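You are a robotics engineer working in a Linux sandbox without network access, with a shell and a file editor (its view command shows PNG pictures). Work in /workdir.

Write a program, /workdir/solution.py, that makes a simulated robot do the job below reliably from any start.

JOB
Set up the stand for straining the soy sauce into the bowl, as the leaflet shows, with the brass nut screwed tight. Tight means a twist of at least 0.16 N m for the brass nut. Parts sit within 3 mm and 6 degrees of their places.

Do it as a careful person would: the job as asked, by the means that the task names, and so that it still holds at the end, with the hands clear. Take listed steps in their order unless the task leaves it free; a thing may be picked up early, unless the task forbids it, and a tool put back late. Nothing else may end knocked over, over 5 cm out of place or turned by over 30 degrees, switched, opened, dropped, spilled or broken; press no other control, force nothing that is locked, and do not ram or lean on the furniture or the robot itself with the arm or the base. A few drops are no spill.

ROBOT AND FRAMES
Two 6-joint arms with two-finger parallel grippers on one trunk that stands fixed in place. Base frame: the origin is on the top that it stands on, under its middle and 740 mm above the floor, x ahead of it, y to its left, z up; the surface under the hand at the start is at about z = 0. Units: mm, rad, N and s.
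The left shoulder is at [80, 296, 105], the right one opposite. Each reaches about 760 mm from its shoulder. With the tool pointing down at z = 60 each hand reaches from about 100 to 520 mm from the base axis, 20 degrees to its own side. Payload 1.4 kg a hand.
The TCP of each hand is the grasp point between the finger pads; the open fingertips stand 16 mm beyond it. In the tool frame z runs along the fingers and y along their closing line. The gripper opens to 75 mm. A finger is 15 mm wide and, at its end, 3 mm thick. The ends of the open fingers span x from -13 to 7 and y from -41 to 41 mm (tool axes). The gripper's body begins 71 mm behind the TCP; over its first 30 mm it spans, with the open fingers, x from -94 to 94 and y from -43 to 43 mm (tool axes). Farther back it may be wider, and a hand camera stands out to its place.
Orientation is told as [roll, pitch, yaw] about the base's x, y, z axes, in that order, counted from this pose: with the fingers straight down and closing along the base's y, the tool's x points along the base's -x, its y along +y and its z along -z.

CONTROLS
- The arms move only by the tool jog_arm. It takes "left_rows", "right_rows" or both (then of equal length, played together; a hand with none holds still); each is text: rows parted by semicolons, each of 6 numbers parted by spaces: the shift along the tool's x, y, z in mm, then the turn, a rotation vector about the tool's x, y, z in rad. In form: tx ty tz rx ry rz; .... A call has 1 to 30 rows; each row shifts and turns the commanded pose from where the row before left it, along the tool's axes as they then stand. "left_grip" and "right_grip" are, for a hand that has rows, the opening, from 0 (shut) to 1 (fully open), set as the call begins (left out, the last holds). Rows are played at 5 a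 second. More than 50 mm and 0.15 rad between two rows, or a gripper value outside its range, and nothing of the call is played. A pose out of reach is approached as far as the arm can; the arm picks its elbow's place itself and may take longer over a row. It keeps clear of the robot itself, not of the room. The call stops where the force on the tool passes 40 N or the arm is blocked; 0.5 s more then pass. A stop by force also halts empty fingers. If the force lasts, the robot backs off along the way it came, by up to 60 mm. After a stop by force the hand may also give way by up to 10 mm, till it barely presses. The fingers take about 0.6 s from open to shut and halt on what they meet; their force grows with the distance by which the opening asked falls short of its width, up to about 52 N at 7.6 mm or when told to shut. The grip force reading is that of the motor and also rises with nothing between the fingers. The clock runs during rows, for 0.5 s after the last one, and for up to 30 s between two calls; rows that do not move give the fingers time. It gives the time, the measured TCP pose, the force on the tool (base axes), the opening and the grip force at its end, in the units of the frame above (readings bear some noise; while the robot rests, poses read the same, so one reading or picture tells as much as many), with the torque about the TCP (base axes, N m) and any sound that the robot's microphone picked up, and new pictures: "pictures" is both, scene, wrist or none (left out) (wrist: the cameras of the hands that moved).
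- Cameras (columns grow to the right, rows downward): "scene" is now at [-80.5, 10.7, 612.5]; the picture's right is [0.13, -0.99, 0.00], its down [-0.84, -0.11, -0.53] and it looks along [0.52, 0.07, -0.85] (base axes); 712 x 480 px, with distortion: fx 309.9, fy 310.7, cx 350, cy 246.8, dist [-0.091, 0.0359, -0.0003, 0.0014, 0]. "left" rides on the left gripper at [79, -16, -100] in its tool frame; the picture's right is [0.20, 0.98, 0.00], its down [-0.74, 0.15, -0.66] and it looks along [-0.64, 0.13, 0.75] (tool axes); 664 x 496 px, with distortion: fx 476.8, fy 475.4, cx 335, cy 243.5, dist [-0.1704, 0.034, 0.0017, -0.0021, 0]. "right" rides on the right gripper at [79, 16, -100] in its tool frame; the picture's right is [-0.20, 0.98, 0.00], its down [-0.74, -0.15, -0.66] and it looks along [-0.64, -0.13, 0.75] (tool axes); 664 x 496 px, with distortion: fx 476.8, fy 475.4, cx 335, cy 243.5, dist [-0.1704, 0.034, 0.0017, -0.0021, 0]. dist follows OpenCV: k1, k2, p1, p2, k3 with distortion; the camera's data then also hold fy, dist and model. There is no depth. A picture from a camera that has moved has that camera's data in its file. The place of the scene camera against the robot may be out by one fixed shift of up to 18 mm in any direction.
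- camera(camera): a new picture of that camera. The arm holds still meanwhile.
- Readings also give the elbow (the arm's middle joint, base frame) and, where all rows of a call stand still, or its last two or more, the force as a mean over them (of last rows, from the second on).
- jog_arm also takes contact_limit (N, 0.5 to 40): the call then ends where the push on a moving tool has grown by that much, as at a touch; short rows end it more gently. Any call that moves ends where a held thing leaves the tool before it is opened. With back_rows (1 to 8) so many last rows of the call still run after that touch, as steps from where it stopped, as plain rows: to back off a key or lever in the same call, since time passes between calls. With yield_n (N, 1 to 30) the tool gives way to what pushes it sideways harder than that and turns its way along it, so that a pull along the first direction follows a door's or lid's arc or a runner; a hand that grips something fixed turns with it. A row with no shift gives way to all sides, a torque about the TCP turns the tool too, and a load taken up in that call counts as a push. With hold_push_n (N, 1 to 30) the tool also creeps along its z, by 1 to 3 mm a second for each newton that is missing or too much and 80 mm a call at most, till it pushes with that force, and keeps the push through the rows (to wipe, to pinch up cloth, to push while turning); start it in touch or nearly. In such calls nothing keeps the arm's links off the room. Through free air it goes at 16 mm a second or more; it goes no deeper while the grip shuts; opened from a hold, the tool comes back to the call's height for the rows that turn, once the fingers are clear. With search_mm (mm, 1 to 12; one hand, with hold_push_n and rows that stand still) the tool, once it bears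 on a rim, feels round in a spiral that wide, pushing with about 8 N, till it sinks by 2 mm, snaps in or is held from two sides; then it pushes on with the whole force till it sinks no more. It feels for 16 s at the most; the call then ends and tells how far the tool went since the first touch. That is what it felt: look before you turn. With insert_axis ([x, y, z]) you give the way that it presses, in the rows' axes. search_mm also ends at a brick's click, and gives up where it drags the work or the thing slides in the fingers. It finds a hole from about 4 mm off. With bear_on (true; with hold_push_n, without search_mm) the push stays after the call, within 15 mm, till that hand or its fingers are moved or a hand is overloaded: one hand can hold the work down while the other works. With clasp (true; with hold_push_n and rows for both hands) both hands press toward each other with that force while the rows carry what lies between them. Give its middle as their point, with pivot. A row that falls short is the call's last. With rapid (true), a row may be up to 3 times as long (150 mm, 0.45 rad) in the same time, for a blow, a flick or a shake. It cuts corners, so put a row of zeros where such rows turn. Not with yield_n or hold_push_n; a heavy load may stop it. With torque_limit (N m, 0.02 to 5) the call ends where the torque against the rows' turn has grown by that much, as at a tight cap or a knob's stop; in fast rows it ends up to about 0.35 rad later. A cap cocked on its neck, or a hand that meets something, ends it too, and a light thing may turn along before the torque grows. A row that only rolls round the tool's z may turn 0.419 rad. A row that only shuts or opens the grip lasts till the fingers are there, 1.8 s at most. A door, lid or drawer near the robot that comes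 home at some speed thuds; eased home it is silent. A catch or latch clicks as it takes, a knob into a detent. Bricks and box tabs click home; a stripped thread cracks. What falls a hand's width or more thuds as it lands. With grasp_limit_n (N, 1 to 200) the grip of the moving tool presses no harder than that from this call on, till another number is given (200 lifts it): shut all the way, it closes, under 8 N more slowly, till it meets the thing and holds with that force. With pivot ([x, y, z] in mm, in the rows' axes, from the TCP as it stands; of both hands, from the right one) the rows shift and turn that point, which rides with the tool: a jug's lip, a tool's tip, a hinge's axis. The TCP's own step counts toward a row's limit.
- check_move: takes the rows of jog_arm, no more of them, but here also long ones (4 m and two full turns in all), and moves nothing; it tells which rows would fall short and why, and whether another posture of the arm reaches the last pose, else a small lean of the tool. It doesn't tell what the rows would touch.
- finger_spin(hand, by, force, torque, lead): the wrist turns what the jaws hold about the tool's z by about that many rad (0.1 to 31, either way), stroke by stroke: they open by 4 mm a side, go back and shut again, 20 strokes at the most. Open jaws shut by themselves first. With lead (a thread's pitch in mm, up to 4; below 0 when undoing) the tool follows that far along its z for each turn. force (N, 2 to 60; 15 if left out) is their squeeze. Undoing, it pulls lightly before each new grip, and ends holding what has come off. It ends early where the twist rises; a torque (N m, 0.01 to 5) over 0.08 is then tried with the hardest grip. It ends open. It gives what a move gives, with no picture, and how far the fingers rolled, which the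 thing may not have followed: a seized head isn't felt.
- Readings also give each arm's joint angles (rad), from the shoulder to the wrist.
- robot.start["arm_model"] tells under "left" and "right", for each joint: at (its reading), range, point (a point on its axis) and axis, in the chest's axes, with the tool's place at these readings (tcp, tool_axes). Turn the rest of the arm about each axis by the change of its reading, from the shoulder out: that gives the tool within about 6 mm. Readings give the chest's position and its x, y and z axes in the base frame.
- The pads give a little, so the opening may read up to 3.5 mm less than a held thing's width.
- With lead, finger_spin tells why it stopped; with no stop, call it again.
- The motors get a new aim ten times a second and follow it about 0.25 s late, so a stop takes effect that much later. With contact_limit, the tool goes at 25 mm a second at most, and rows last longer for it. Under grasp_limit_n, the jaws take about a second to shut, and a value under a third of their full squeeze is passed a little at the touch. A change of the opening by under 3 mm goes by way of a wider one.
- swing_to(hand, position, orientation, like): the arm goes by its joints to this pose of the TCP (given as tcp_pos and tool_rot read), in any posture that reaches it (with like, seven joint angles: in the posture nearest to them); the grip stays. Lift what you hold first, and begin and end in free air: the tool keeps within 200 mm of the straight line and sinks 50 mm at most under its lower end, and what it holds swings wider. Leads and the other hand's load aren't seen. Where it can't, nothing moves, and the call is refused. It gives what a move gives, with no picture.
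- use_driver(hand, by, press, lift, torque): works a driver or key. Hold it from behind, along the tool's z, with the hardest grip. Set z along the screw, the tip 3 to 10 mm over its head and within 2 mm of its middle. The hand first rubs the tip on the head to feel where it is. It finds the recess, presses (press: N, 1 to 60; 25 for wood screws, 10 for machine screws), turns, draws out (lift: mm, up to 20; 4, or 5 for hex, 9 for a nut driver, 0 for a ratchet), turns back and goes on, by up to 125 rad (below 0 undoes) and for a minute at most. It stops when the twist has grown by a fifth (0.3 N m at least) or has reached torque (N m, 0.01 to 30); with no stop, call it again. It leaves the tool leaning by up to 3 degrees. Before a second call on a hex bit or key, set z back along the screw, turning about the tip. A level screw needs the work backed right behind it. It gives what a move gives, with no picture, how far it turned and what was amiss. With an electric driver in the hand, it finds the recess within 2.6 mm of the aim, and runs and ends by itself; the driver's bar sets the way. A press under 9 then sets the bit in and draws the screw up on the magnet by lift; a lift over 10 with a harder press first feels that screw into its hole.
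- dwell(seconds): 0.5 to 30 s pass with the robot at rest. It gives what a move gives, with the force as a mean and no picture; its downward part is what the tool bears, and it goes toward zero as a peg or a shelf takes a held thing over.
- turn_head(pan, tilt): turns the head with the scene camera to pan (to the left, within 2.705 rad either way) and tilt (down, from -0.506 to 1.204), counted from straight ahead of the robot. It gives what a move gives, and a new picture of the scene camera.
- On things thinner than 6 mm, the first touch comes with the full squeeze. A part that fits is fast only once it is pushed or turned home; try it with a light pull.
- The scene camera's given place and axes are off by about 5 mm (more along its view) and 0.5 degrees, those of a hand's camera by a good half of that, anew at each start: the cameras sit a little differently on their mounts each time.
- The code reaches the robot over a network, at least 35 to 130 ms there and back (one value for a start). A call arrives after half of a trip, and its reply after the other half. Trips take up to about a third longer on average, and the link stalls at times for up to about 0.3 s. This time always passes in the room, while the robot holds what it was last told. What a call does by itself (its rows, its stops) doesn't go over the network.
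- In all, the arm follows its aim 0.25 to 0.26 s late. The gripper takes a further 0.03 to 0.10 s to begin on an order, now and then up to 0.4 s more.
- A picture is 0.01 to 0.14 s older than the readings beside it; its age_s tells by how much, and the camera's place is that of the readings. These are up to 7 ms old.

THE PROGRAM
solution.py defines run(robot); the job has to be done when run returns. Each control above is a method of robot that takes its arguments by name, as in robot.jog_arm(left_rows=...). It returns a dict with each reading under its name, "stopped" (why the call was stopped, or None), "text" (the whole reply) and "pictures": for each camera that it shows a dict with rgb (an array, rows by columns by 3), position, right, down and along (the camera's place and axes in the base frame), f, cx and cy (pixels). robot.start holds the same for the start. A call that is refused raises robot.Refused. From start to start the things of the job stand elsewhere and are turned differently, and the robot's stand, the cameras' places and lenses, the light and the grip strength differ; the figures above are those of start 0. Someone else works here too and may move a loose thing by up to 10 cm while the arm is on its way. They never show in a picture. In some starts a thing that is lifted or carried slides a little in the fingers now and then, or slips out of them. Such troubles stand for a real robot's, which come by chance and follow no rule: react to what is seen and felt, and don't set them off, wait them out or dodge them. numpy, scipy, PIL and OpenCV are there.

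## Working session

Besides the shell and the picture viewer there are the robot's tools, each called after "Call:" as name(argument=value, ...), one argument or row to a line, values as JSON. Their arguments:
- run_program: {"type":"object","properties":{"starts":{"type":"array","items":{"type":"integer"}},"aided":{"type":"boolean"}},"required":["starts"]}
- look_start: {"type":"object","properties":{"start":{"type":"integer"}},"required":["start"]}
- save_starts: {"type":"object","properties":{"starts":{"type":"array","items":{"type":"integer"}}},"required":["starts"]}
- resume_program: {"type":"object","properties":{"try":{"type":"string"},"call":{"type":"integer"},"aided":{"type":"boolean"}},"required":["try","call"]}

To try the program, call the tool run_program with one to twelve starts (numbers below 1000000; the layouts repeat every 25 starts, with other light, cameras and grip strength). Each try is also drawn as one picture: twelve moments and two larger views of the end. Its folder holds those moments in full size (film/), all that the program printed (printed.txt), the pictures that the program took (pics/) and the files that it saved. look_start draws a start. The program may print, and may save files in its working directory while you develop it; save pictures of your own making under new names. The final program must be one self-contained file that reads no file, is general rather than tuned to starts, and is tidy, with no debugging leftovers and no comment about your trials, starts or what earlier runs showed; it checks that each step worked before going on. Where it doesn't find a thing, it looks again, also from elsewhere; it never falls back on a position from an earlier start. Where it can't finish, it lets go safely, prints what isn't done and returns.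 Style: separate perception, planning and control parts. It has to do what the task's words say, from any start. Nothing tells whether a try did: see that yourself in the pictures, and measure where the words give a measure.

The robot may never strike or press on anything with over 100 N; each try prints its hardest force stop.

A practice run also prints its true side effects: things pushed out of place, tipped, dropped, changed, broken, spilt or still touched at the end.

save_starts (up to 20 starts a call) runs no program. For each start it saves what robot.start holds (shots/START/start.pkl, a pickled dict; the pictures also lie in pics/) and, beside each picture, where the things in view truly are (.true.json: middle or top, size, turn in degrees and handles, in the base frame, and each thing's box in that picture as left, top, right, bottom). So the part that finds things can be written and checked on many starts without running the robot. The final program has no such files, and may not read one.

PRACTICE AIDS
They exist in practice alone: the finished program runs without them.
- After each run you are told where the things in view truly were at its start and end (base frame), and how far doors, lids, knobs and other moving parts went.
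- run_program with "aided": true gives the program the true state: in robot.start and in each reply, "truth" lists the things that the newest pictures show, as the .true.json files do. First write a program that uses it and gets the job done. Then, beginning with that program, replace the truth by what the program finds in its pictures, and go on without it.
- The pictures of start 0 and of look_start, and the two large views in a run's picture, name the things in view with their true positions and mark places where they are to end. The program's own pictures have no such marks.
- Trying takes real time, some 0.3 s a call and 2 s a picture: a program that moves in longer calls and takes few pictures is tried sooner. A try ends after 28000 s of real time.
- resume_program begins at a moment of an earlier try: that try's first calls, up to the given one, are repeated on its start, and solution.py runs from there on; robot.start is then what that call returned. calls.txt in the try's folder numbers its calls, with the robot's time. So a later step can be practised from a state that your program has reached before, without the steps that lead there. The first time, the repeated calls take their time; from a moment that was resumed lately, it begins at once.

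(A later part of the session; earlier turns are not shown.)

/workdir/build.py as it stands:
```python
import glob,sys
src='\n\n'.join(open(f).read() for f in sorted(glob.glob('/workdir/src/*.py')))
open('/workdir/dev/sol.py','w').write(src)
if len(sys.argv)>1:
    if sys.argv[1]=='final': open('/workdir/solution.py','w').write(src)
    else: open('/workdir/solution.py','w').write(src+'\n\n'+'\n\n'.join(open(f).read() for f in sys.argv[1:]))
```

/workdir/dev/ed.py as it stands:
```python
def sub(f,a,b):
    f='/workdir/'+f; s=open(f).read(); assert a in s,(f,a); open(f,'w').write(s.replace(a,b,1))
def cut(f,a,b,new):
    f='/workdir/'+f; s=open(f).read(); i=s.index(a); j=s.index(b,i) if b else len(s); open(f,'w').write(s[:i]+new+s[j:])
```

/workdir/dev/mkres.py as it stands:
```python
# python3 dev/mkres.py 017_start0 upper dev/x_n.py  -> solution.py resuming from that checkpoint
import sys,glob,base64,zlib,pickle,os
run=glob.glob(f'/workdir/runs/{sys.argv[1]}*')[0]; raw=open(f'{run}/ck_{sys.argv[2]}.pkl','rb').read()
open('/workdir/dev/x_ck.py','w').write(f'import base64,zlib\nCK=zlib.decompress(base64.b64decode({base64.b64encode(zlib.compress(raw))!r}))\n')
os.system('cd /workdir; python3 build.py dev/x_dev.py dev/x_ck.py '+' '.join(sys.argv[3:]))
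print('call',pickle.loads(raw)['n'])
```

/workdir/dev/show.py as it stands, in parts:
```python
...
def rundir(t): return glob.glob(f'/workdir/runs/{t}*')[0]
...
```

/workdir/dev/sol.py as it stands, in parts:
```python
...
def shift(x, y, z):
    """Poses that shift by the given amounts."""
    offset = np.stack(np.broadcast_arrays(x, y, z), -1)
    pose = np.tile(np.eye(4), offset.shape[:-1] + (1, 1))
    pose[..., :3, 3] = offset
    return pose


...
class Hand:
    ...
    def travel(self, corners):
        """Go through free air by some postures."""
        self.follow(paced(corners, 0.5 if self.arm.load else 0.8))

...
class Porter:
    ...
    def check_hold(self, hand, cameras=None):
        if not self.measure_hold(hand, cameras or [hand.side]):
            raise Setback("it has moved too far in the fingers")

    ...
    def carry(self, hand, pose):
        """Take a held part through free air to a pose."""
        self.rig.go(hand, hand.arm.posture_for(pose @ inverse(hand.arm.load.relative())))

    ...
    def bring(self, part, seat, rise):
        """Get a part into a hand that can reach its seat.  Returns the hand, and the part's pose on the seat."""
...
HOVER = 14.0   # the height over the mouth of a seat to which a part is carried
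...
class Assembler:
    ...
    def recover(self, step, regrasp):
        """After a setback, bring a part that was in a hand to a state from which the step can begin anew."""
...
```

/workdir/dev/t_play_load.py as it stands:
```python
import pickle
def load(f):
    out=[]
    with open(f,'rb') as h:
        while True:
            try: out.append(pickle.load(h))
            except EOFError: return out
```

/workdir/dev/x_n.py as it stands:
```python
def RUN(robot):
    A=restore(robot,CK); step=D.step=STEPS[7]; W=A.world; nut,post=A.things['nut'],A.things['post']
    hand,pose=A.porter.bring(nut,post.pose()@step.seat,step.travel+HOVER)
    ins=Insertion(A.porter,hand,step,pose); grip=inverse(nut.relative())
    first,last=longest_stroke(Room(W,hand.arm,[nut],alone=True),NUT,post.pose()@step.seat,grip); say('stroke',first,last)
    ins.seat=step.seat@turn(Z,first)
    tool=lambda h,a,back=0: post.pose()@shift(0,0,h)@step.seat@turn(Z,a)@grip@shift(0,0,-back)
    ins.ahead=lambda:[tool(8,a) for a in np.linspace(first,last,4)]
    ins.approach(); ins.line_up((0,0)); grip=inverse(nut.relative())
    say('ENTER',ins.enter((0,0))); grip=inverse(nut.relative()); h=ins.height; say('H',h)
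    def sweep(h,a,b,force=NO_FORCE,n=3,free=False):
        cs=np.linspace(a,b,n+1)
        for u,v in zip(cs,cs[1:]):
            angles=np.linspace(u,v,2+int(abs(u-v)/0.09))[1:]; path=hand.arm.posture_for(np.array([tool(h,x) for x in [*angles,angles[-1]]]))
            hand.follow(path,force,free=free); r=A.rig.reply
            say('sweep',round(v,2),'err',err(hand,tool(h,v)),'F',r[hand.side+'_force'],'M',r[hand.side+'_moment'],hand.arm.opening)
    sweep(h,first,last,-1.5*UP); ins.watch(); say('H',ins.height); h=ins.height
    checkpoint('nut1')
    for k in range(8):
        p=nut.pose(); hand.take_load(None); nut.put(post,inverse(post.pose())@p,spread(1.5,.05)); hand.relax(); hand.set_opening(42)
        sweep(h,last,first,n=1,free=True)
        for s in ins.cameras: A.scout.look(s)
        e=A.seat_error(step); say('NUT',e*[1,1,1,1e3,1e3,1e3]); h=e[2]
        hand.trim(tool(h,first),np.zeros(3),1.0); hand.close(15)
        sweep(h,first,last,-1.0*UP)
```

View /workdir/view/m1.png

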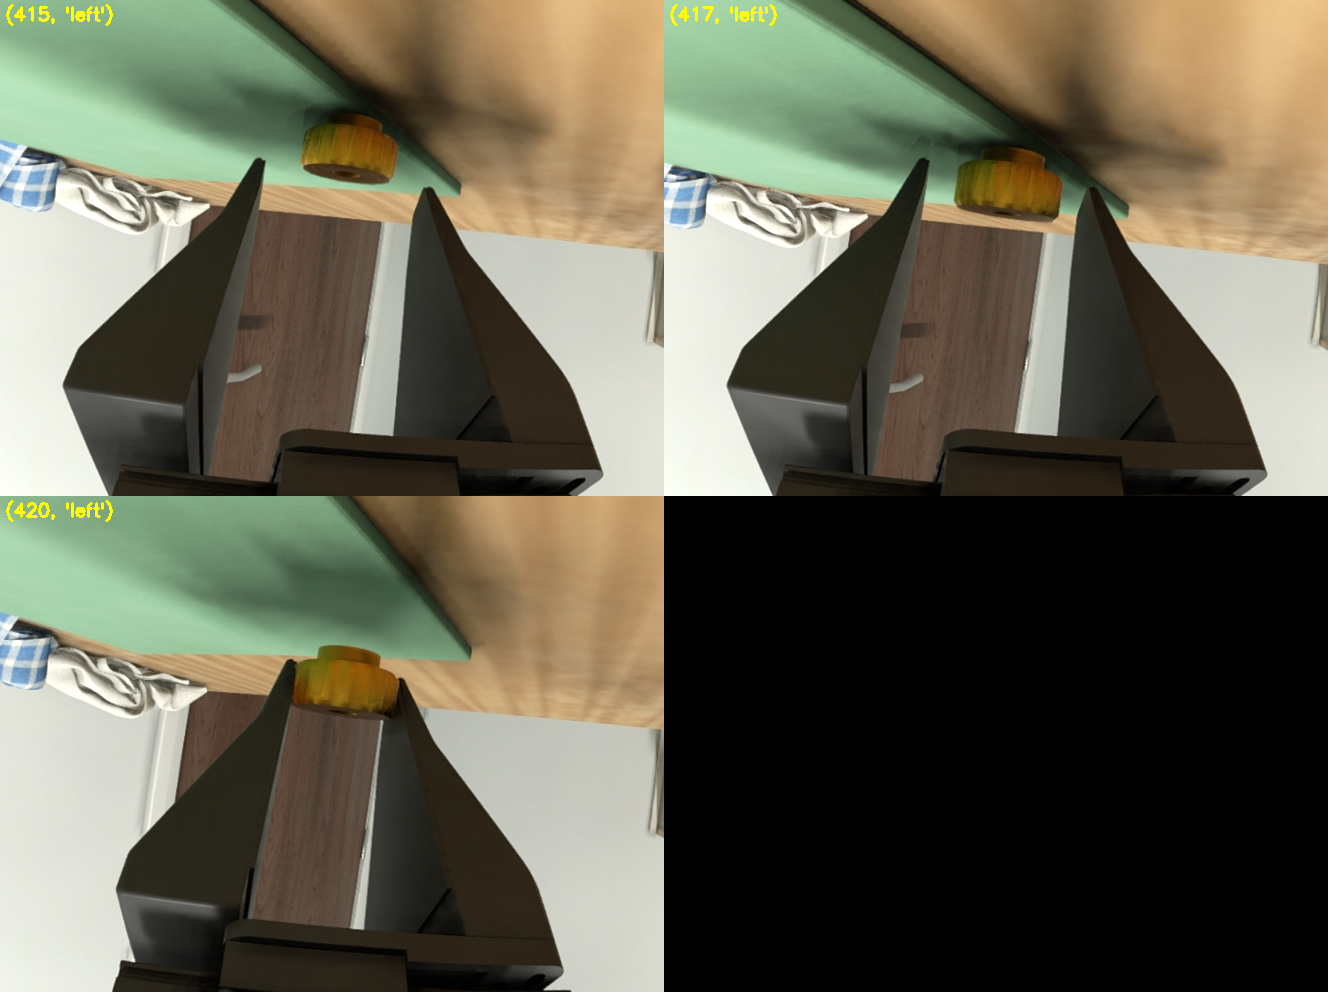

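```bash
cd /workdir/dev; python3 - <<'EOF'
from show import *
R=[r for r in load(rundir('018_start0')+'/rec.pkl') if r['k']=='call']
for r in R[-4:]:
    print(r['n'],r['control'],str(r['args'])[:700]); print('\n'.join(l for l in r['rep']['text'].split('\n') if not l.startswith('right')))
R=[r for r in load(rundir('016_start2')+'/rec.pkl') if r['k']=='call']
for r in R[-3:]:
    print(r['n'],r['control'],str(r['args'])[:700]); print('\n'.join(l for l in r['rep']['text'].split('\n') if not l.startswith('left')))
EOF
```

```text
419 jog_arm {'left_rows': '-15.07241 -4.23145 -10.78075 0.01201 -0.00759 -0.01538;-5.45251 0.34184 -5.25238 0.00008 -0.00002 -0.00008;-5.44233 0.34862 -5.24539 0.00007 -0.00002 -0.00007;-5.43290 0.35419 -5.23868 0.00005 -0.00001 -0.00005;0.00000 0.00000 0.00000 0.00000 0.00000 0.00000'}
t: 714.1
left_tcp_pos: [240.2, 327.9, 52.7]
left_tool_rot: [0.045, -0.808, 0.939]
left_force: [-0.4, -2.0, -3.4]
left_moment: [0.01, -0.08, 0.04]
left_gripper_width: 28.7
left_gripper_force: 25.7
left_joint angles: [0.353, -0.557, 0.0, 2.599, 0.88, 2.356, 1.22]
left_elbow: [-53.6, 342.2, 329.1]
left joints allow a turn about the tool's z of: [0.873, -0.698]
chest position: [0.1, 0.0, 104.9]
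chest axes: [[1.0, 0.0, 0.0], [0.0, 1.0, 0.0], [0.0, 0.0, 1.0]]
head pan, tilt: [0.602, 1.002]
420 camera {'camera': 'left'}
taken
421 jog_arm {'left_rows': '-2.75294 -7.67646 -7.56477 0.01778 0.01217 0.02949;-12.66715 -11.84014 -14.41360 0.02352 0.01578 0.00417;-12.39250 -11.31159 -15.02573 0.02414 0.01600 0.00461;-12.05676 -10.75868 -15.63347 0.02481 0.01625 0.00508;-11.64408 -10.27839 -16.17093 0.02557 0.01634 0.00589;-9.27983 -18.12243 -9.51308 0.02698 -0.00175 0.03300;-8.98122 -18.53384 -8.95456 0.02732 -0.00215 0.03343;-8.65437 -18.93456 -8.37104 0.02770 -0.00258 0.03389;-8.29701 -19.32750 -7.76473 0.02811 -0.00303 0.03440;-7.90474 -19.71238 -7.13625 0.02856 -0.00351 0.03495;-7.47234 -20.08851 -6.48635 0.02905 -0.00402 0.03556;-6.99364 -20.45459 -5.81597 0.02959 -0.00456 0.03622;-6.46154 -20.80847 -5.12647 0.03018 -0.00514 0.
t: 717.8
left_tcp_pos: [339.5, 234.8, 196.8]
left_tool_rot: [-0.039, -0.754, 0.712]
left_force: [1.3, -1.9, 1.8]
left_moment: [0.0, -0.09, -0.02]
left_gripper_width: 0.0
left_gripper_force: 40.3
left_joint angles: [0.49, -0.195, 0.0, 1.794, 1.173, 2.244, 1.056]
left_elbow: [31.9, 318.2, 365.6]
left joints allow a turn about the tool's z of: [3.316, -0.873]
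chest position: [0.1, 0.0, 104.9]
chest axes: [[1.0, 0.0, 0.0], [0.0, 1.0, 0.0], [0.0, 0.0, 1.0]]
head pan, tilt: [0.602, 1.002]
heard: thud
stopped in row 12 (left hand): the held thing left the tool; the commanded pose is now the measured one
422 swing_to {'hand': 'left', 'position': [340.27775154505207, 237.01741160100343, 201.35233389914077], 'orientation': [-0.05077294979539915, -0.7642139072598472, 0.7194573749928065], 'like': [0.49, -0.195, 0.0, 1.794, 1.173, 2.244, 1.056]}
t: 718.6
left_tcp_pos: [338.8, 236.0, 197.5]
left_tool_rot: [-0.04, -0.756, 0.716]
left_force: [0.5, -0.5, -1.9]
left_moment: [-0.02, 0.01, 0.01]
left_gripper_width: 0.0
left_gripper_force: 40.0
left_joint angles: [0.487, -0.202, 0.0, 1.798, 1.173, 2.244, 1.054]
left_elbow: [32.3, 315.1, 363.8]
chest position: [0.1, 0.0, 104.9]
chest axes: [[1.0, 0.0, 0.0], [0.0, 1.0, 0.0], [0.0, 0.0, 1.0]]
head pan, tilt: [0.602, 1.002]
188 jog_arm {'right_rows': '0.00000 0.00000 0.00000 0.00000 0.00000 0.00000', 'right_grip': 0.0, 'grasp_limit_n': 28.0}
t: 315.2
right_tcp_pos: [447.3, -52.5, 102.6]
right_tool_rot: [-0.037, -1.208, 0.693]
right_force: [-4.1, -2.4, 0.7]
right_mean force: [-3.55, -2.71, 0.29]
right_moment: [-0.04, 0.02, -0.08]
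right_gripper_width: 56.6
right_gripper_force: 24.3
right_joint angles: [0.534, 0.079, 0.0, 2.316, -0.459, 1.459, -0.056]
right_elbow: [92.4, -279.8, 368.2]
right joints allow a turn about the tool's z of: [2.094, -1.92]
chest position: [0.0, -0.2, 105.0]
chest axes: [[1.0, 0.0, 0.0], [0.0, 1.0, 0.0], [0.0, 0.0, 1.0]]
head pan, tilt: [0.599, 1.0]
189 jog_arm {'right_rows': '-22.35896 0.68213 -9.05624 -0.00354 -0.02525 -0.01131;-7.16362 -0.26244 -2.71436 0.00002 -0.00014 -0.00005;-7.15163 -0.26111 -2.71818 0.00002 -0.00012 -0.00005;-7.13944 -0.25983 -2.72143 0.00002 -0.00011 -0.00005;-0.00000 -0.00000 0.00000 0.00000 0.00000 0.00000'}
t: 317.5
right_tcp_pos: [449.8, -50.8, 139.1]
right_tool_rot: [-0.042, -1.227, 0.702]
right_force: [-1.0, -1.2, -0.1]
right_moment: [0.04, -0.02, -0.01]
right_gripper_width: 23.5
right_gripper_force: 0.1
right_joint angles: [0.532, 0.014, 0.0, 2.236, -0.332, 1.452, -0.058]
right_elbow: [80.7, -286.5, 369.0]
right joints allow a turn about the tool's z of: [2.094, -1.92]
chest position: [0.0, -0.2, 105.0]
chest axes: [[1.0, 0.0, 0.0], [0.0, 1.0, 0.0], [0.0, 0.0, 1.0]]
head pan, tilt: [0.599, 1.0]
stopped in row 5 (right hand): the held thing left the tool; the commanded pose is now the measured one
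190 swing_to {'hand': 'right', 'position': [452.0749236890168, -48.89591062771535, 147.90496048730935], 'orientation': [-0.06468680165786278, -1.2521268283085314, 0.7281590937803742], 'like': [0.532, 0.014, 0.0, 2.236, -0.332, 1.452, -0.058]}
t: 318.3
right_tcp_pos: [450.1, -51.0, 139.3]
right_tool_rot: [-0.044, -1.227, 0.703]
right_force: [0.1, 0.5, -0.8]
right_moment: [0.01, 0.09, -0.08]
right_gripper_width: 5.8
right_gripper_force: 0.1
right_joint angles: [0.531, 0.014, 0.0, 2.234, -0.332, 1.452, -0.058]
right_elbow: [80.7, -286.5, 369.0]
chest position: [0.0, -0.2, 105.0]
chest axes: [[1.0, 0.0, 0.0], [0.0, 1.0, 0.0], [0.0, 0.0, 1.0]]
head pan, tilt: [0.599, 1.0]
```

```bash
cd /workdir; python3 - <<'EOF'
import sys; sys.path.insert(0,'dev')
from ed import *
sub('dev/x_n.py','''    hand,pose=A.porter.bring(nut,post.pose()@step.seat,step.travel+HOVER)
''','''    for attempt in range(4):
        try:
            A.recover(step,False)
            hand,pose=A.porter.bring(nut,post.pose()@step.seat,step.travel+HOVER)
            if attempt==0:
                q=hand.arm.posture
                for k in range(3):
                    hand.travel([q,q+(.15,-.1,-.1,.1,.1,.2),q]); A.porter.check_hold(hand)
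            A.porter.carry(hand,shift(0,0,40)@pose); A.porter.check_hold(hand)
            break
        except Setback: pass
''')
EOF
python3 dev/mkres.py 017_start0 upper dev/x_n.py; for s in 0 2 6 8; do grep -h -E "SLIP" runs/017_start$s/log.txt | cut -d' ' -f3- | sort | uniq -c | tr '\n' ';'; echo; done
```

```text
call 409
      1 SLIP bowl;      6 SLIP funnel;      2 SLIP gauze disc;      4 SLIP lower arm;      8 SLIP post;      1 SLIP spacer;      1 SLIP upper arm;
      6 SLIP bowl;      8 SLIP funnel;      1 SLIP gauze disc;     11 SLIP lower arm;     21 SLIP post;
      8 SLIP bowl;      4 SLIP funnel;      1 SLIP gauze disc;      5 SLIP lower arm;     12 SLIP post;      2 SLIP spacer;      3 SLIP upper arm;
      6 SLIP bowl;     15 SLIP funnel;      2 SLIP gauze disc;     24 SLIP lower arm;     20 SLIP post;
```

Call:
resume_program(
  try="017_start0",
  call=409,
)

```text
start 0: the program ran to its end; ended at 958 s after 151 calls; force stops 0; side effects: none; picture: runs/019_start0/film.png
truly, at the start (base frame, mm): catch bowl middle [133.0, -111.0, 21.0], turned -105.0 degrees; square post middle [450.0, 235.0, 113.0], turned -90.0 degrees; ring arm middle [359.0, 466.0, 29.0], turned 22.0 degrees; steel funnel middle [465.0, -66.0, 47.0], turned 143.0 degrees; gauze disc middle [451.0, -296.0, 24.0], turned 18.0 degrees; red spacer middle [496.0, 170.0, 10.0], turned -70.0 degrees; ring arm middle [363.0, 315.0, 30.0], turned -90.0 degrees; strainer cup middle [280.0, -116.0, 30.0], turned 90.0 degrees; seed basket middle [240.0, -355.0, 17.0], turned -18.0 degrees; brass nut middle [240.0, 325.0, 17.0], turned 39.0 degrees; teal t-shirt middle [437.0, -435.0, 41.0]; blue board middle [365.0, -180.0, 16.0], turned -90.0 degrees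; green board middle [365.0, 320.0, 17.0], turned -90.0 degrees; washing tub middle [445.0, -440.0, 35.0], turned 0.0 degrees; slate base middle [360.0, 70.0, 30.0], turned -90.0 degrees; blue straining cloth middle [591.0, 332.0, 15.0]
truly, at the end (base frame, mm): catch bowl middle [325.0, 70.0, 41.0], turned -74.0 degrees; square post middle [429.0, 70.0, 125.0], turned -90.0 degrees; ring arm middle [366.0, 70.0, 191.0], turned -90.0 degrees; steel funnel middle [326.0, 70.0, 89.0], turned 141.0 degrees; gauze disc middle [326.0, 70.0, 129.0], turned 83.0 degrees; red spacer middle [429.0, 70.0, 160.0], turned 0.0 degrees; ring arm middle [367.0, 70.0, 127.0], turned -90.0 degrees; strainer cup middle [280.0, -116.0, 30.0], turned 90.0 degrees; seed basket middle [240.0, -355.0, 17.0], turned -18.0 degrees; brass nut middle [480.0, -30.0, 15.0], turned -91.0 degrees; slate base middle [360.0, 70.0, 30.0], turned -90.0 degrees; blue board middle [365.0, -180.0, 16.0], turned -90.0 degrees; straining stand leaflet middle [620.0, -120.0, 133.0], turned -90.0 degrees; green board middle [365.0, 320.0, 17.0], turned -90.0 degrees; teal t-shirt middle [437.0, -435.0, 41.0]; blue straining cloth middle [591.0, 332.0, 15.0]
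end 560 calls 958s real 477s
```

```bash
cd /workdir; grep -v "trim 0" runs/019_start0/log.txt | cut -c1-210 | grep -v "  reg" | head -120
```

```text
[0 0s] start
[409 0s] restored
[410 701s] travel right 2 [0.0, -0.6, 1.45, 0.7, 0.0, 0.0] short [-0.8 -1.6 -2.6  1.3 -3.5  4.7]
[411 702s] opening left 46.6 -> 46.6 0.0
[412 705s] travel left 3 [-0.61, -0.48, 2.53, 1.14, 0.82, -1.58] short [  0.9  -8.5   8.7 -10.3  -0.4   8.2]
[414 708s] glide left [ 13.1  17.2 -20.9] err [  0.7  -0.8   0.7  -2.6 -11.3   1.7] F [1.1, -4.8, 1.4] 46.6
[416 710s] glide left [  7.1  12.9 -13.8] err [-0.6  0.2 -0.4  2.8 -0.5  1.7] F [1.0, -3.8, 2.0] 46.6
[418 712s] opening left 0.0 -> 28.1 25.8
[419 714s] glide left [ 0.  0. 30.] err [-1.2  1.5 -1.   2.1  7.   2.4] F [0.6, -0.2, -3.6] 28.1
[420 714s] hold nut True tcp [-2.4 -4.4 19.5] z [0.37, 0.64, -0.67] | off [-192.5  255.1 -174.3] [19.3 -3.4] yaw -95
[421 717s] travel left 3 [-0.36, -0.54, 2.59, 0.89, 0.79, -1.23] short [ -4.8   0.6   0.8  10.3   1.4 -11.1]
[422 717s] hold nut True tcp [-1.8 -3.6 19.4] z [0.37, 0.64, -0.67] | off [-192.   254.7 -174.1] [17.3 -3.2] yaw -87
[423 720s] travel left 3 [-0.36, -0.54, 2.59, 0.89, 0.79, -1.23] short [ 3.7  1.4 -4.3  6.7 -0.  -7. ]
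[424 720s] hold nut True tcp [-1.6 -3.4 19.4] z [0.38, 0.64, -0.67] | off [-193.6  253.8 -175. ] [20.9 -5.5] yaw -89
[425 723s] travel left 3 [-0.36, -0.54, 2.59, 0.89, 0.79, -1.23] short [10.5  0.9  0.6 -0.7 -3.4  5.4]
[426 723s] hold nut True tcp [-1.5 -3.2 19.4] z [0.38, 0.64, -0.67] | off [-193.3  252.7 -173.9] [15.  -4.7] yaw -84
[427 730s] travel left 3 [-0.53, 0.16, 1.25, 0.95, -0.01, -0.03] short [-8.3  9.5 -1.4 -3.2 10.9 -9.6]
[428 730s] hold nut True tcp [-1.5 -3.2 19.4] z [0.38, 0.63, -0.68] | off [ 0.2  3.8 44.2] [-5.1  8.2] yaw -1574
[428 730s] stroke 5.497787143782138 3.9269908169872414
[429 734s] travel left 3 [-0.71, 0.39, 0.93, 1.31, 0.64, -0.79] short [ -1.6  -6.1  20.9 -11.5  -0.9  -5.1]
[430 734s] hold nut True tcp [-1.5 -3.2 19.5] z [0.38, 0.63, -0.68] | off [ 1.3 -0.3 32.4] [-0.9 -2.2] yaw -789
[431 736s] opening right 75.0 -> 75.0 0.0
[432 740s] travel right 2 [1.42, -0.43, 2.5, -0.23, -1.14, -1.56] short [ -1.4   3.1   4.7 -13.6   3.6  -9.3]
[432 740s] aim right [430.2  70.4 230.8] dir [0.58, 0.81, -0.1] range 352
[433 740s] hold nut True tcp [-1.7 -3.5 19.6] z [0.38, 0.63, -0.68] | off [ 1.6 -0.2 32.5] [-5.3 -3.7] yaw -785
[434 744s] travel right 2 [0.44, -0.75, 2.69, -0.29, 0.35, -1.85] short [-3.6 -5.4  1.7 12.6 13.2  1.6]
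[434 744s] aim right [430.2  70.4 230.8] dir [0.11, 0.99, -0.1] range 353
[435 744s] SLIP spacer
[435 744s] hold nut True tcp [-1.7 -3.6 19.5] z [0.38, 0.63, -0.68] | off [ 1.8 -0.6 32.6] [-6.2 -3.8] yaw -786
[435 744s] LINEUP (0, 0)
[436 747s] glide left [ -1.5   0.7 -10.6] err [ 1.  -2.3 -0.8 -6.6 -5.5  0.8] F [5.6, -5.9, 5.0] 28.1
[439 750s] trim 3 err [-0.8 -0.5  0.5] [ 2.8 -2.6  3.3] bias [-0.1 -5.9 11.8 -5.5 -1.5  2.3] f [1.71, 0.95, 0.85, 0.98, 1.19, 1.03]
[441 750s] hold nut True tcp [-1.4 -3.4 19.5] z [0.38, 0.63, -0.68] | off [-1.1 -0.1 22.9] [-0.  -5.8] yaw -783
[445 756s] trim 4 err [-1.5  0.1 -0.2] [ 4.7 -7.3  5.8] bias [-0.1 -0.7 -0.  -1.4 -2.7  2.3] f [1.71, 0.97, 0.82, 0.9, 1.23, 1.03]
[447 756s] RELOCATE nut False [-0.  0.  0.  0.  0.  0.]
[447 756s] hold nut True tcp [-1.2 -3.2 19.5] z [0.38, 0.63, -0.68] | off [-1.3  0.1 19.8] [-5.6 -5.9] yaw -783
[451 762s] trim 4 err [-1.6 -0.2 -1. ] [ 9.5 -0.1  2.5] bias [-0.1 -4.1  4.9 -5.7 -3.4  3.8] f [1.71, 0.97, 0.82, 0.93, 1.21, 1.07]
[452 764s] glide left [  1.7   0.3 -10.4] err [  1.9  -0.4   8.7 -14.7 -22.3   1. ] F [4.3, -5.6, 5.0] 28.1
[454 764s] SLIP post
[454 764s] SLIP nut
[454 764s] hold nut True tcp [-2.6 -5.6 19.4] z [0.37, 0.62, -0.69] | off [ 2.8  0.3 16.8] [-50.3   7.1] yaw -790
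[456 772s] WIGGLE 0.8 [-1.4 -1.9 -0.1  9.7 45.3  0.7]
[457 772s] SLIP post
[458 772s] hold nut True tcp [-2.4 -5.6 19.8] z [0.39, 0.62, -0.68] | off [ 2.8  0.6 16.3] [29.4  5.3] yaw -765
[460 780s] WIGGLE 2.5 [ -3.   -1.   -0.3   2.1 -36.1 -19. ]
[461 780s] SLIP post
[462 780s] RELOCATE nut False [0. 0. 0. 0. 0. 0.]
[462 780s] hold nut True tcp [-1.6 -4.5 19.6] z [0.39, 0.63, -0.68] | off [-1.5 -3.1 16.6] [-8.  -5.2] yaw -793
[463 784s] glide left [ 1.7  3.1 -8.6] err [  1.8  -1.6   8.7 -20.9 -26.4  -0. ] F [4.1, -5.3, 5.4] 28.1
[463 784s] ENTER False
[463 784s] H 16.746468218555368
[464 786s] sweep 4.97 err [-0.3  0.5 -1.   0.4 -0.1 -0.7] F [4.4, -4.5, 4.8] M [0.02, 0.11, 0.08] 28.1
[465 788s] sweep 4.45 err [ 1.2  0.6 -1.2 -2.8  1.4  4.6] F [-5.6, 2.0, -5.1] M [-0.05, -0.07, 0.09] 28.1
[466 790s] sweep 3.93 err [ 3.  -0.4 -1.  -3.1 -9.8  8.5] F [-7.7, 0.8, -5.6] M [0.02, -0.11, 0.05] 28.1
[468 790s] hold nut True tcp [-1.4 -4.1 19.5] z [0.39, 0.63, -0.68] | off [ 4.6  0.9 16.1] [-7.8 11.3] yaw -2347
[468 790s] H 16.1283280974669
[468 790s] CHECKPOINT nut1 468
[470 794s] opening left 42 -> 41.7 0.0
[471 798s] SOUND heard: thud
[471 798s] sweep 5.5 err [ 2.  -2.3 -0.3 -1.5 -5.2 -3.5] F [-4.1, 7.0, -6.0] M [-0.05, -0.04, -0.06] 41.7
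[473 798s] NUT [  4.6   0.9  16.1 -11.3  -7.8   0. ]
[477 805s] trim 4 err [-1.9  0.1 -0.5] [ 4.1  8.7 -6.4] bias [ 0.9 -4.5  4.4 -1.7 -2.6  0.4] f [1.71, 1.04, 0.96, 1.13, 1.22, 1.15]
[478 808s] opening left 0.0 -> 0.0 0.1
[479 810s] sweep 4.97 err [-0.5  1.6 -3.3  6.2  9.6  7.5] F [4.9, -4.7, 4.6] M [0.05, 0.06, 0.06] 0.0
[480 812s] sweep 4.45 err [ 0.3  2.9 -3.6  6.8  8.4 13.8] F [-6.0, 1.3, -4.8] M [-0.01, -0.07, 0.08] 0.0
[481 814s] sweep 3.93 err [ 1.7  2.  -3.3  3.4  9.4  9.8] F [-7.8, 1.4, -6.1] M [0.01, -0.04, 0.08] 0.0
[483 816s] opening left 42 -> 41.8 0.0
[484 820s] sweep 5.5 err [ 0.7 -1.6 -0.2  3.5 -2.2 -5.6] F [-3.6, 6.6, -6.3] M [-0.05, -0.05, -0.09] 41.8
[486 820s] NUT [  4.6   0.9  16.1 -11.3  -7.8   0. ]
[490 827s] trim 4 err [ 1.1 -0.4 -1. ] [ 9.9 -2.8  4.7] bias [ 2.1 -2.9  4.6  4.8 -5.4  1.2] f [1.71, 1.02, 0.99, 1.07, 1.12, 1.08]
[491 830s] opening left 0.0 -> 0.0 0.0
[492 832s] sweep 4.97 err [-1.   6.1 -6.3 16.2 22.  15.9] F [3.5, -4.2, 5.0] M [0.06, 0.1, 0.07] 0.0
[493 834s] sweep 4.45 err [ 1.3  5.7 -6.  23.2 13.3 18.6] F [-5.8, 1.7, -4.8] M [-0.02, -0.09, 0.08] 0.0
[494 836s] sweep 3.93 err [ 1.6  2.5 -3.4  6.9 10.4 14.6] F [-7.8, -0.3, -6.2] M [0.01, -0.06, 0.07] 0.0
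[496 838s] opening left 42 -> 42.3 0.0
[497 842s] sweep 5.5 err [ 1.3 -1.6  0.8  1.5 -4.2 -4.4] F [-5.3, 6.3, -6.3] M [-0.04, -0.02, -0.08] 42.3
[499 842s] NUT [  4.6   0.9  16.1 -11.3  -7.8   0. ]
[500 846s] trim 1 err [-0.5  0.3 -0.6] [-4.3  8.3  9.5] bias [ 1.3 -4.   5.9 -5.6 -2.4  2.8] f [1.71, 1.0, 0.96, 1.05, 1.14, 1.07]
[501 849s] opening left 0.0 -> 0.0 40.4
[502 851s] sweep 4.97 err [-0.1  4.9 -5.3 17.6  8.7 12.7] F [4.3, -3.9, 4.4] M [0.07, 0.08, 0.07] 0.0
[503 853s] sweep 4.45 err [ 1.7  4.5 -5.1 15.9  3.4 22.3] F [-5.1, 1.8, -5.4] M [-0.02, -0.07, 0.08] 0.0
[504 855s] sweep 3.93 err [ 1.8  0.9 -3.3  7.   3.6 13.5] F [-8.2, 0.2, -5.6] M [0.01, -0.09, 0.09] 0.0
[506 857s] opening left 42 -> 42.3 0.1
[507 861s] sweep 5.5 err [ 1.5 -1.7  0.3  4.  -6.7 -1.1] F [-4.2, 6.0, -5.5] M [-0.12, -0.06, -0.08] 42.3
[509 861s] NUT [  4.6   0.9  16.1 -11.3  -7.8   0. ]
[510 865s] trim 1 err [-0.5  0.2  0.3] [0.9 4.4 4.1] bias [ 2.7 -5.1  5.3 -2.9 -5.1  0. ] f [1.71, 0.99, 0.94, 1.04, 1.1, 1.07]
[511 868s] opening left 0.0 -> 0.0 40.0
[512 870s] sweep 4.97 err [ 0.1  2.2 -3.2  4.  10.4 10.3] F [5.0, -4.6, 4.6] M [0.07, 0.13, 0.06] 0.0
[513 872s] sweep 4.45 err [ 0.6  3.  -3.7  3.  12.  15.3] F [-6.4, 0.9, -4.0] M [-0.02, -0.05, 0.08] 0.0
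[514 874s] sweep 3.93 err [ 1.8  3.  -2.6  1.8  9.1 20.1] F [-8.8, 0.2, -5.8] M [0.02, -0.08, 0.06] 0.0
[516 876s] opening left 42 -> 41.8 0.1
[517 880s] sweep 5.5 err [ 2.6 -1.8  0.9  1.  -3.6 -5.1] F [-3.4, 5.0, -4.6] M [-0.08, -0.01, -0.07] 41.8
[519 880s] NUT [  4.6   0.9  16.1 -11.3  -7.8   0. ]
[520 884s] trim 1 err [ 0.3  0.5 -0.6] [5.9 2.2 5.5] bias [ -0.4 -11.1  15.5   1.1   0.3  -3.8] f [1.71, 1.07, 1.02, 1.04, 1.1, 1.08]
[521 887s] opening left 0.0 -> 0.2 0.0
[522 889s] sweep 4.97 err [-2.2  6.4 -6.5 19.1 20.9 20.3] F [3.4, -4.0, 5.9] M [0.05, 0.08, 0.04] 0.2
[523 891s] sweep 4.45 err [ 1.   6.7 -7.1 21.9 20.1 29.3] F [-6.4, 2.8, -6.0] M [-0.04, -0.09, 0.09] 0.2
[524 893s] sweep 3.93 err [ 1.3  2.  -3.5 10.9  9.4 15.2] F [-7.3, 0.4, -5.8] M [0.02, -0.07, 0.09] 0.2
[526 895s] opening left 42 -> 42.0 0.1
[527 899s] sweep 5.5 err [ 2.2 -1.8  0.1  1.3 -1.6 -5.2] F [-4.2, 5.9, -5.4] M [-0.07, -0.02, -0.06] 42.0
[529 899s] NUT [  4.6   0.9  16.1 -11.3  -7.8   0. ]
[533 906s] trim 4 err [ 2.  -1.8  2.7] [ -6.4 -10.9   3.2] bias [-0.3 -4.3  5.1 -2.7 -3.2  3.1] f [1.71, 0.99, 0.89, 1.29, 1.13, 1.08]
[534 910s] opening left 0.0 -> 0.3 0.2
[535 912s] sweep 4.97 err [ 0.  -0.  -3.1  6.4  8.8  3.9] F [4.3, -5.0, 4.9] M [0.03, 0.11, 0.09] 0.3
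[536 914s] sweep 4.45 err [-0.8  2.6 -3.6  7.5  9.   6.1] F [-6.8, 1.8, -4.4] M [0.0, -0.1, 0.09] 0.3
[537 916s] sweep 3.93 err [ 0.5  1.3 -3.3  7.5 12.9  7.9] F [-7.1, 0.1, -6.0] M [0.06, -0.05, 0.09] 0.3
[539 918s] opening left 42 -> 42.1 0.1
[540 922s] sweep 5.5 err [ 0.3 -1.3 -0.7  8.1 -2.4 -4. ] F [-4.0, 7.2, -5.7] M [-0.1, 0.01, -0.1] 42.1
[542 922s] NUT [  4.6   0.9  16.1 -11.3  -7.8   0. ]
[544 927s] trim 2 err [ 0.  -0.8 -0.1] [ 6.2 -2.5  1.2] bias [ 3.4 -4.6  3.9  2.  -4.7  0.6] f [1.7, 1.01, 0.95, 1.28, 1.08, 1.05]
[545 930s] opening left 0.0 -> 0.8 0.1
[546 932s] sweep 4.97 err [ 0.6  2.  -3.6  3.   9.1  8. ] F [4.8, -3.8, 4.4] M [0.08, 0.1, 0.05] 0.8
[547 934s] sweep 4.45 err [-0.1  3.3 -3.4  8.3 17.1 11.3] F [-6.0, 2.4, -4.9] M [-0.02, -0.13, 0.05] 0.8
[548 936s] sweep 3.93 err [ 1.4  2.9 -3.4  3.7 14.9 14.5] F [-8.0, 0.3, -6.1] M [0.01, -0.06, 0.07] 0.8
[550 938s] opening left 42 -> 41.6 0.1
[551 942s] sweep 5.5 err [ 1.2 -1.3 -0.4  3.8 -2.  -5.3] F [-3.5, 6.5, -6.1] M [-0.07, -0.02, -0.09] 41.6
[553 942s] NUT [  4.6   0.9  16.1 -11.3  -7.8   0. ]
[556 948s] trim 3 err [-0.3 -0.9  0.2] [-1.8 -2.3 -3.8] bias [ 1.  -1.7 -0.4 -0.6 -2.7 -0.6] f [1.7, 0.96, 0.9, 1.39, 1.1, 1.12]
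[557 952s] opening left 0.0 -> 0.2 0.1
[558 954s] sweep 4.97 err [ 0.8  0.6 -2.4 -0.1  4.2  5.6] F [3.6, -3.9, 3.5] M [0.03, 0.09, 0.1] 0.2
```

```bash
cd /workdir; ls; wc -l src/*; ls dev; cat build.py
```

```text
build.py
dev
pics
runs
shots
solution.py
src
start0
view
    22 src/00_head.py
   263 src/10_geometry.py
   143 src/20_robot.py
   147 src/25_kit.py
   146 src/30_view.py
   147 src/32_fit.py
   160 src/34_belief.py
   158 src/36_world.py
   166 src/38_find.py
   169 src/40_room.py
   195 src/42_plans.py
   211 src/50_control.py
   180 src/60_scout.py
   124 src/62_porter.py
   103 src/64_fitting.py
   126 src/70_job.py
  2460 total
ba.py
ba0.pkl
ba1.pkl
basic.py
calls.py
d.py
ed.py
err.py
err2.py
fing.pkl
fing.py
k0.py
leaf.py
load0.py
mkres.py
mont.py
shapes.py
show.py
sol.py
t_bowl.py
t_bowl2.py
t_bowl3.py
t_col.py
t_ekf.py
t_find.py
t_find2.py
t_fr.py
t_fr2.py
t_fr3.py
t_kin.py
t_plan.py
t_play.py
t_play2.py
t_play_load.py
t_rd.py
tru.py
vis.py
x_a.py
x_ck.py
x_ctl.py
x_dev.py
x_n.py
x_play.py
import glob,sys
src='\n\n'.join(open(f).read() for f in sorted(glob.glob('/workdir/src/*.py')))
open('/workdir/dev/sol.py','w').write(src)
if len(sys.argv)>1:
    if sys.argv[1]=='final': open('/workdir/solution.py','w').write(src)
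    else: open('/workdir/solution.py','w').write(src+'\n\n'+'\n\n'.join(open(f).read() for f in sys.argv[1:]))
```

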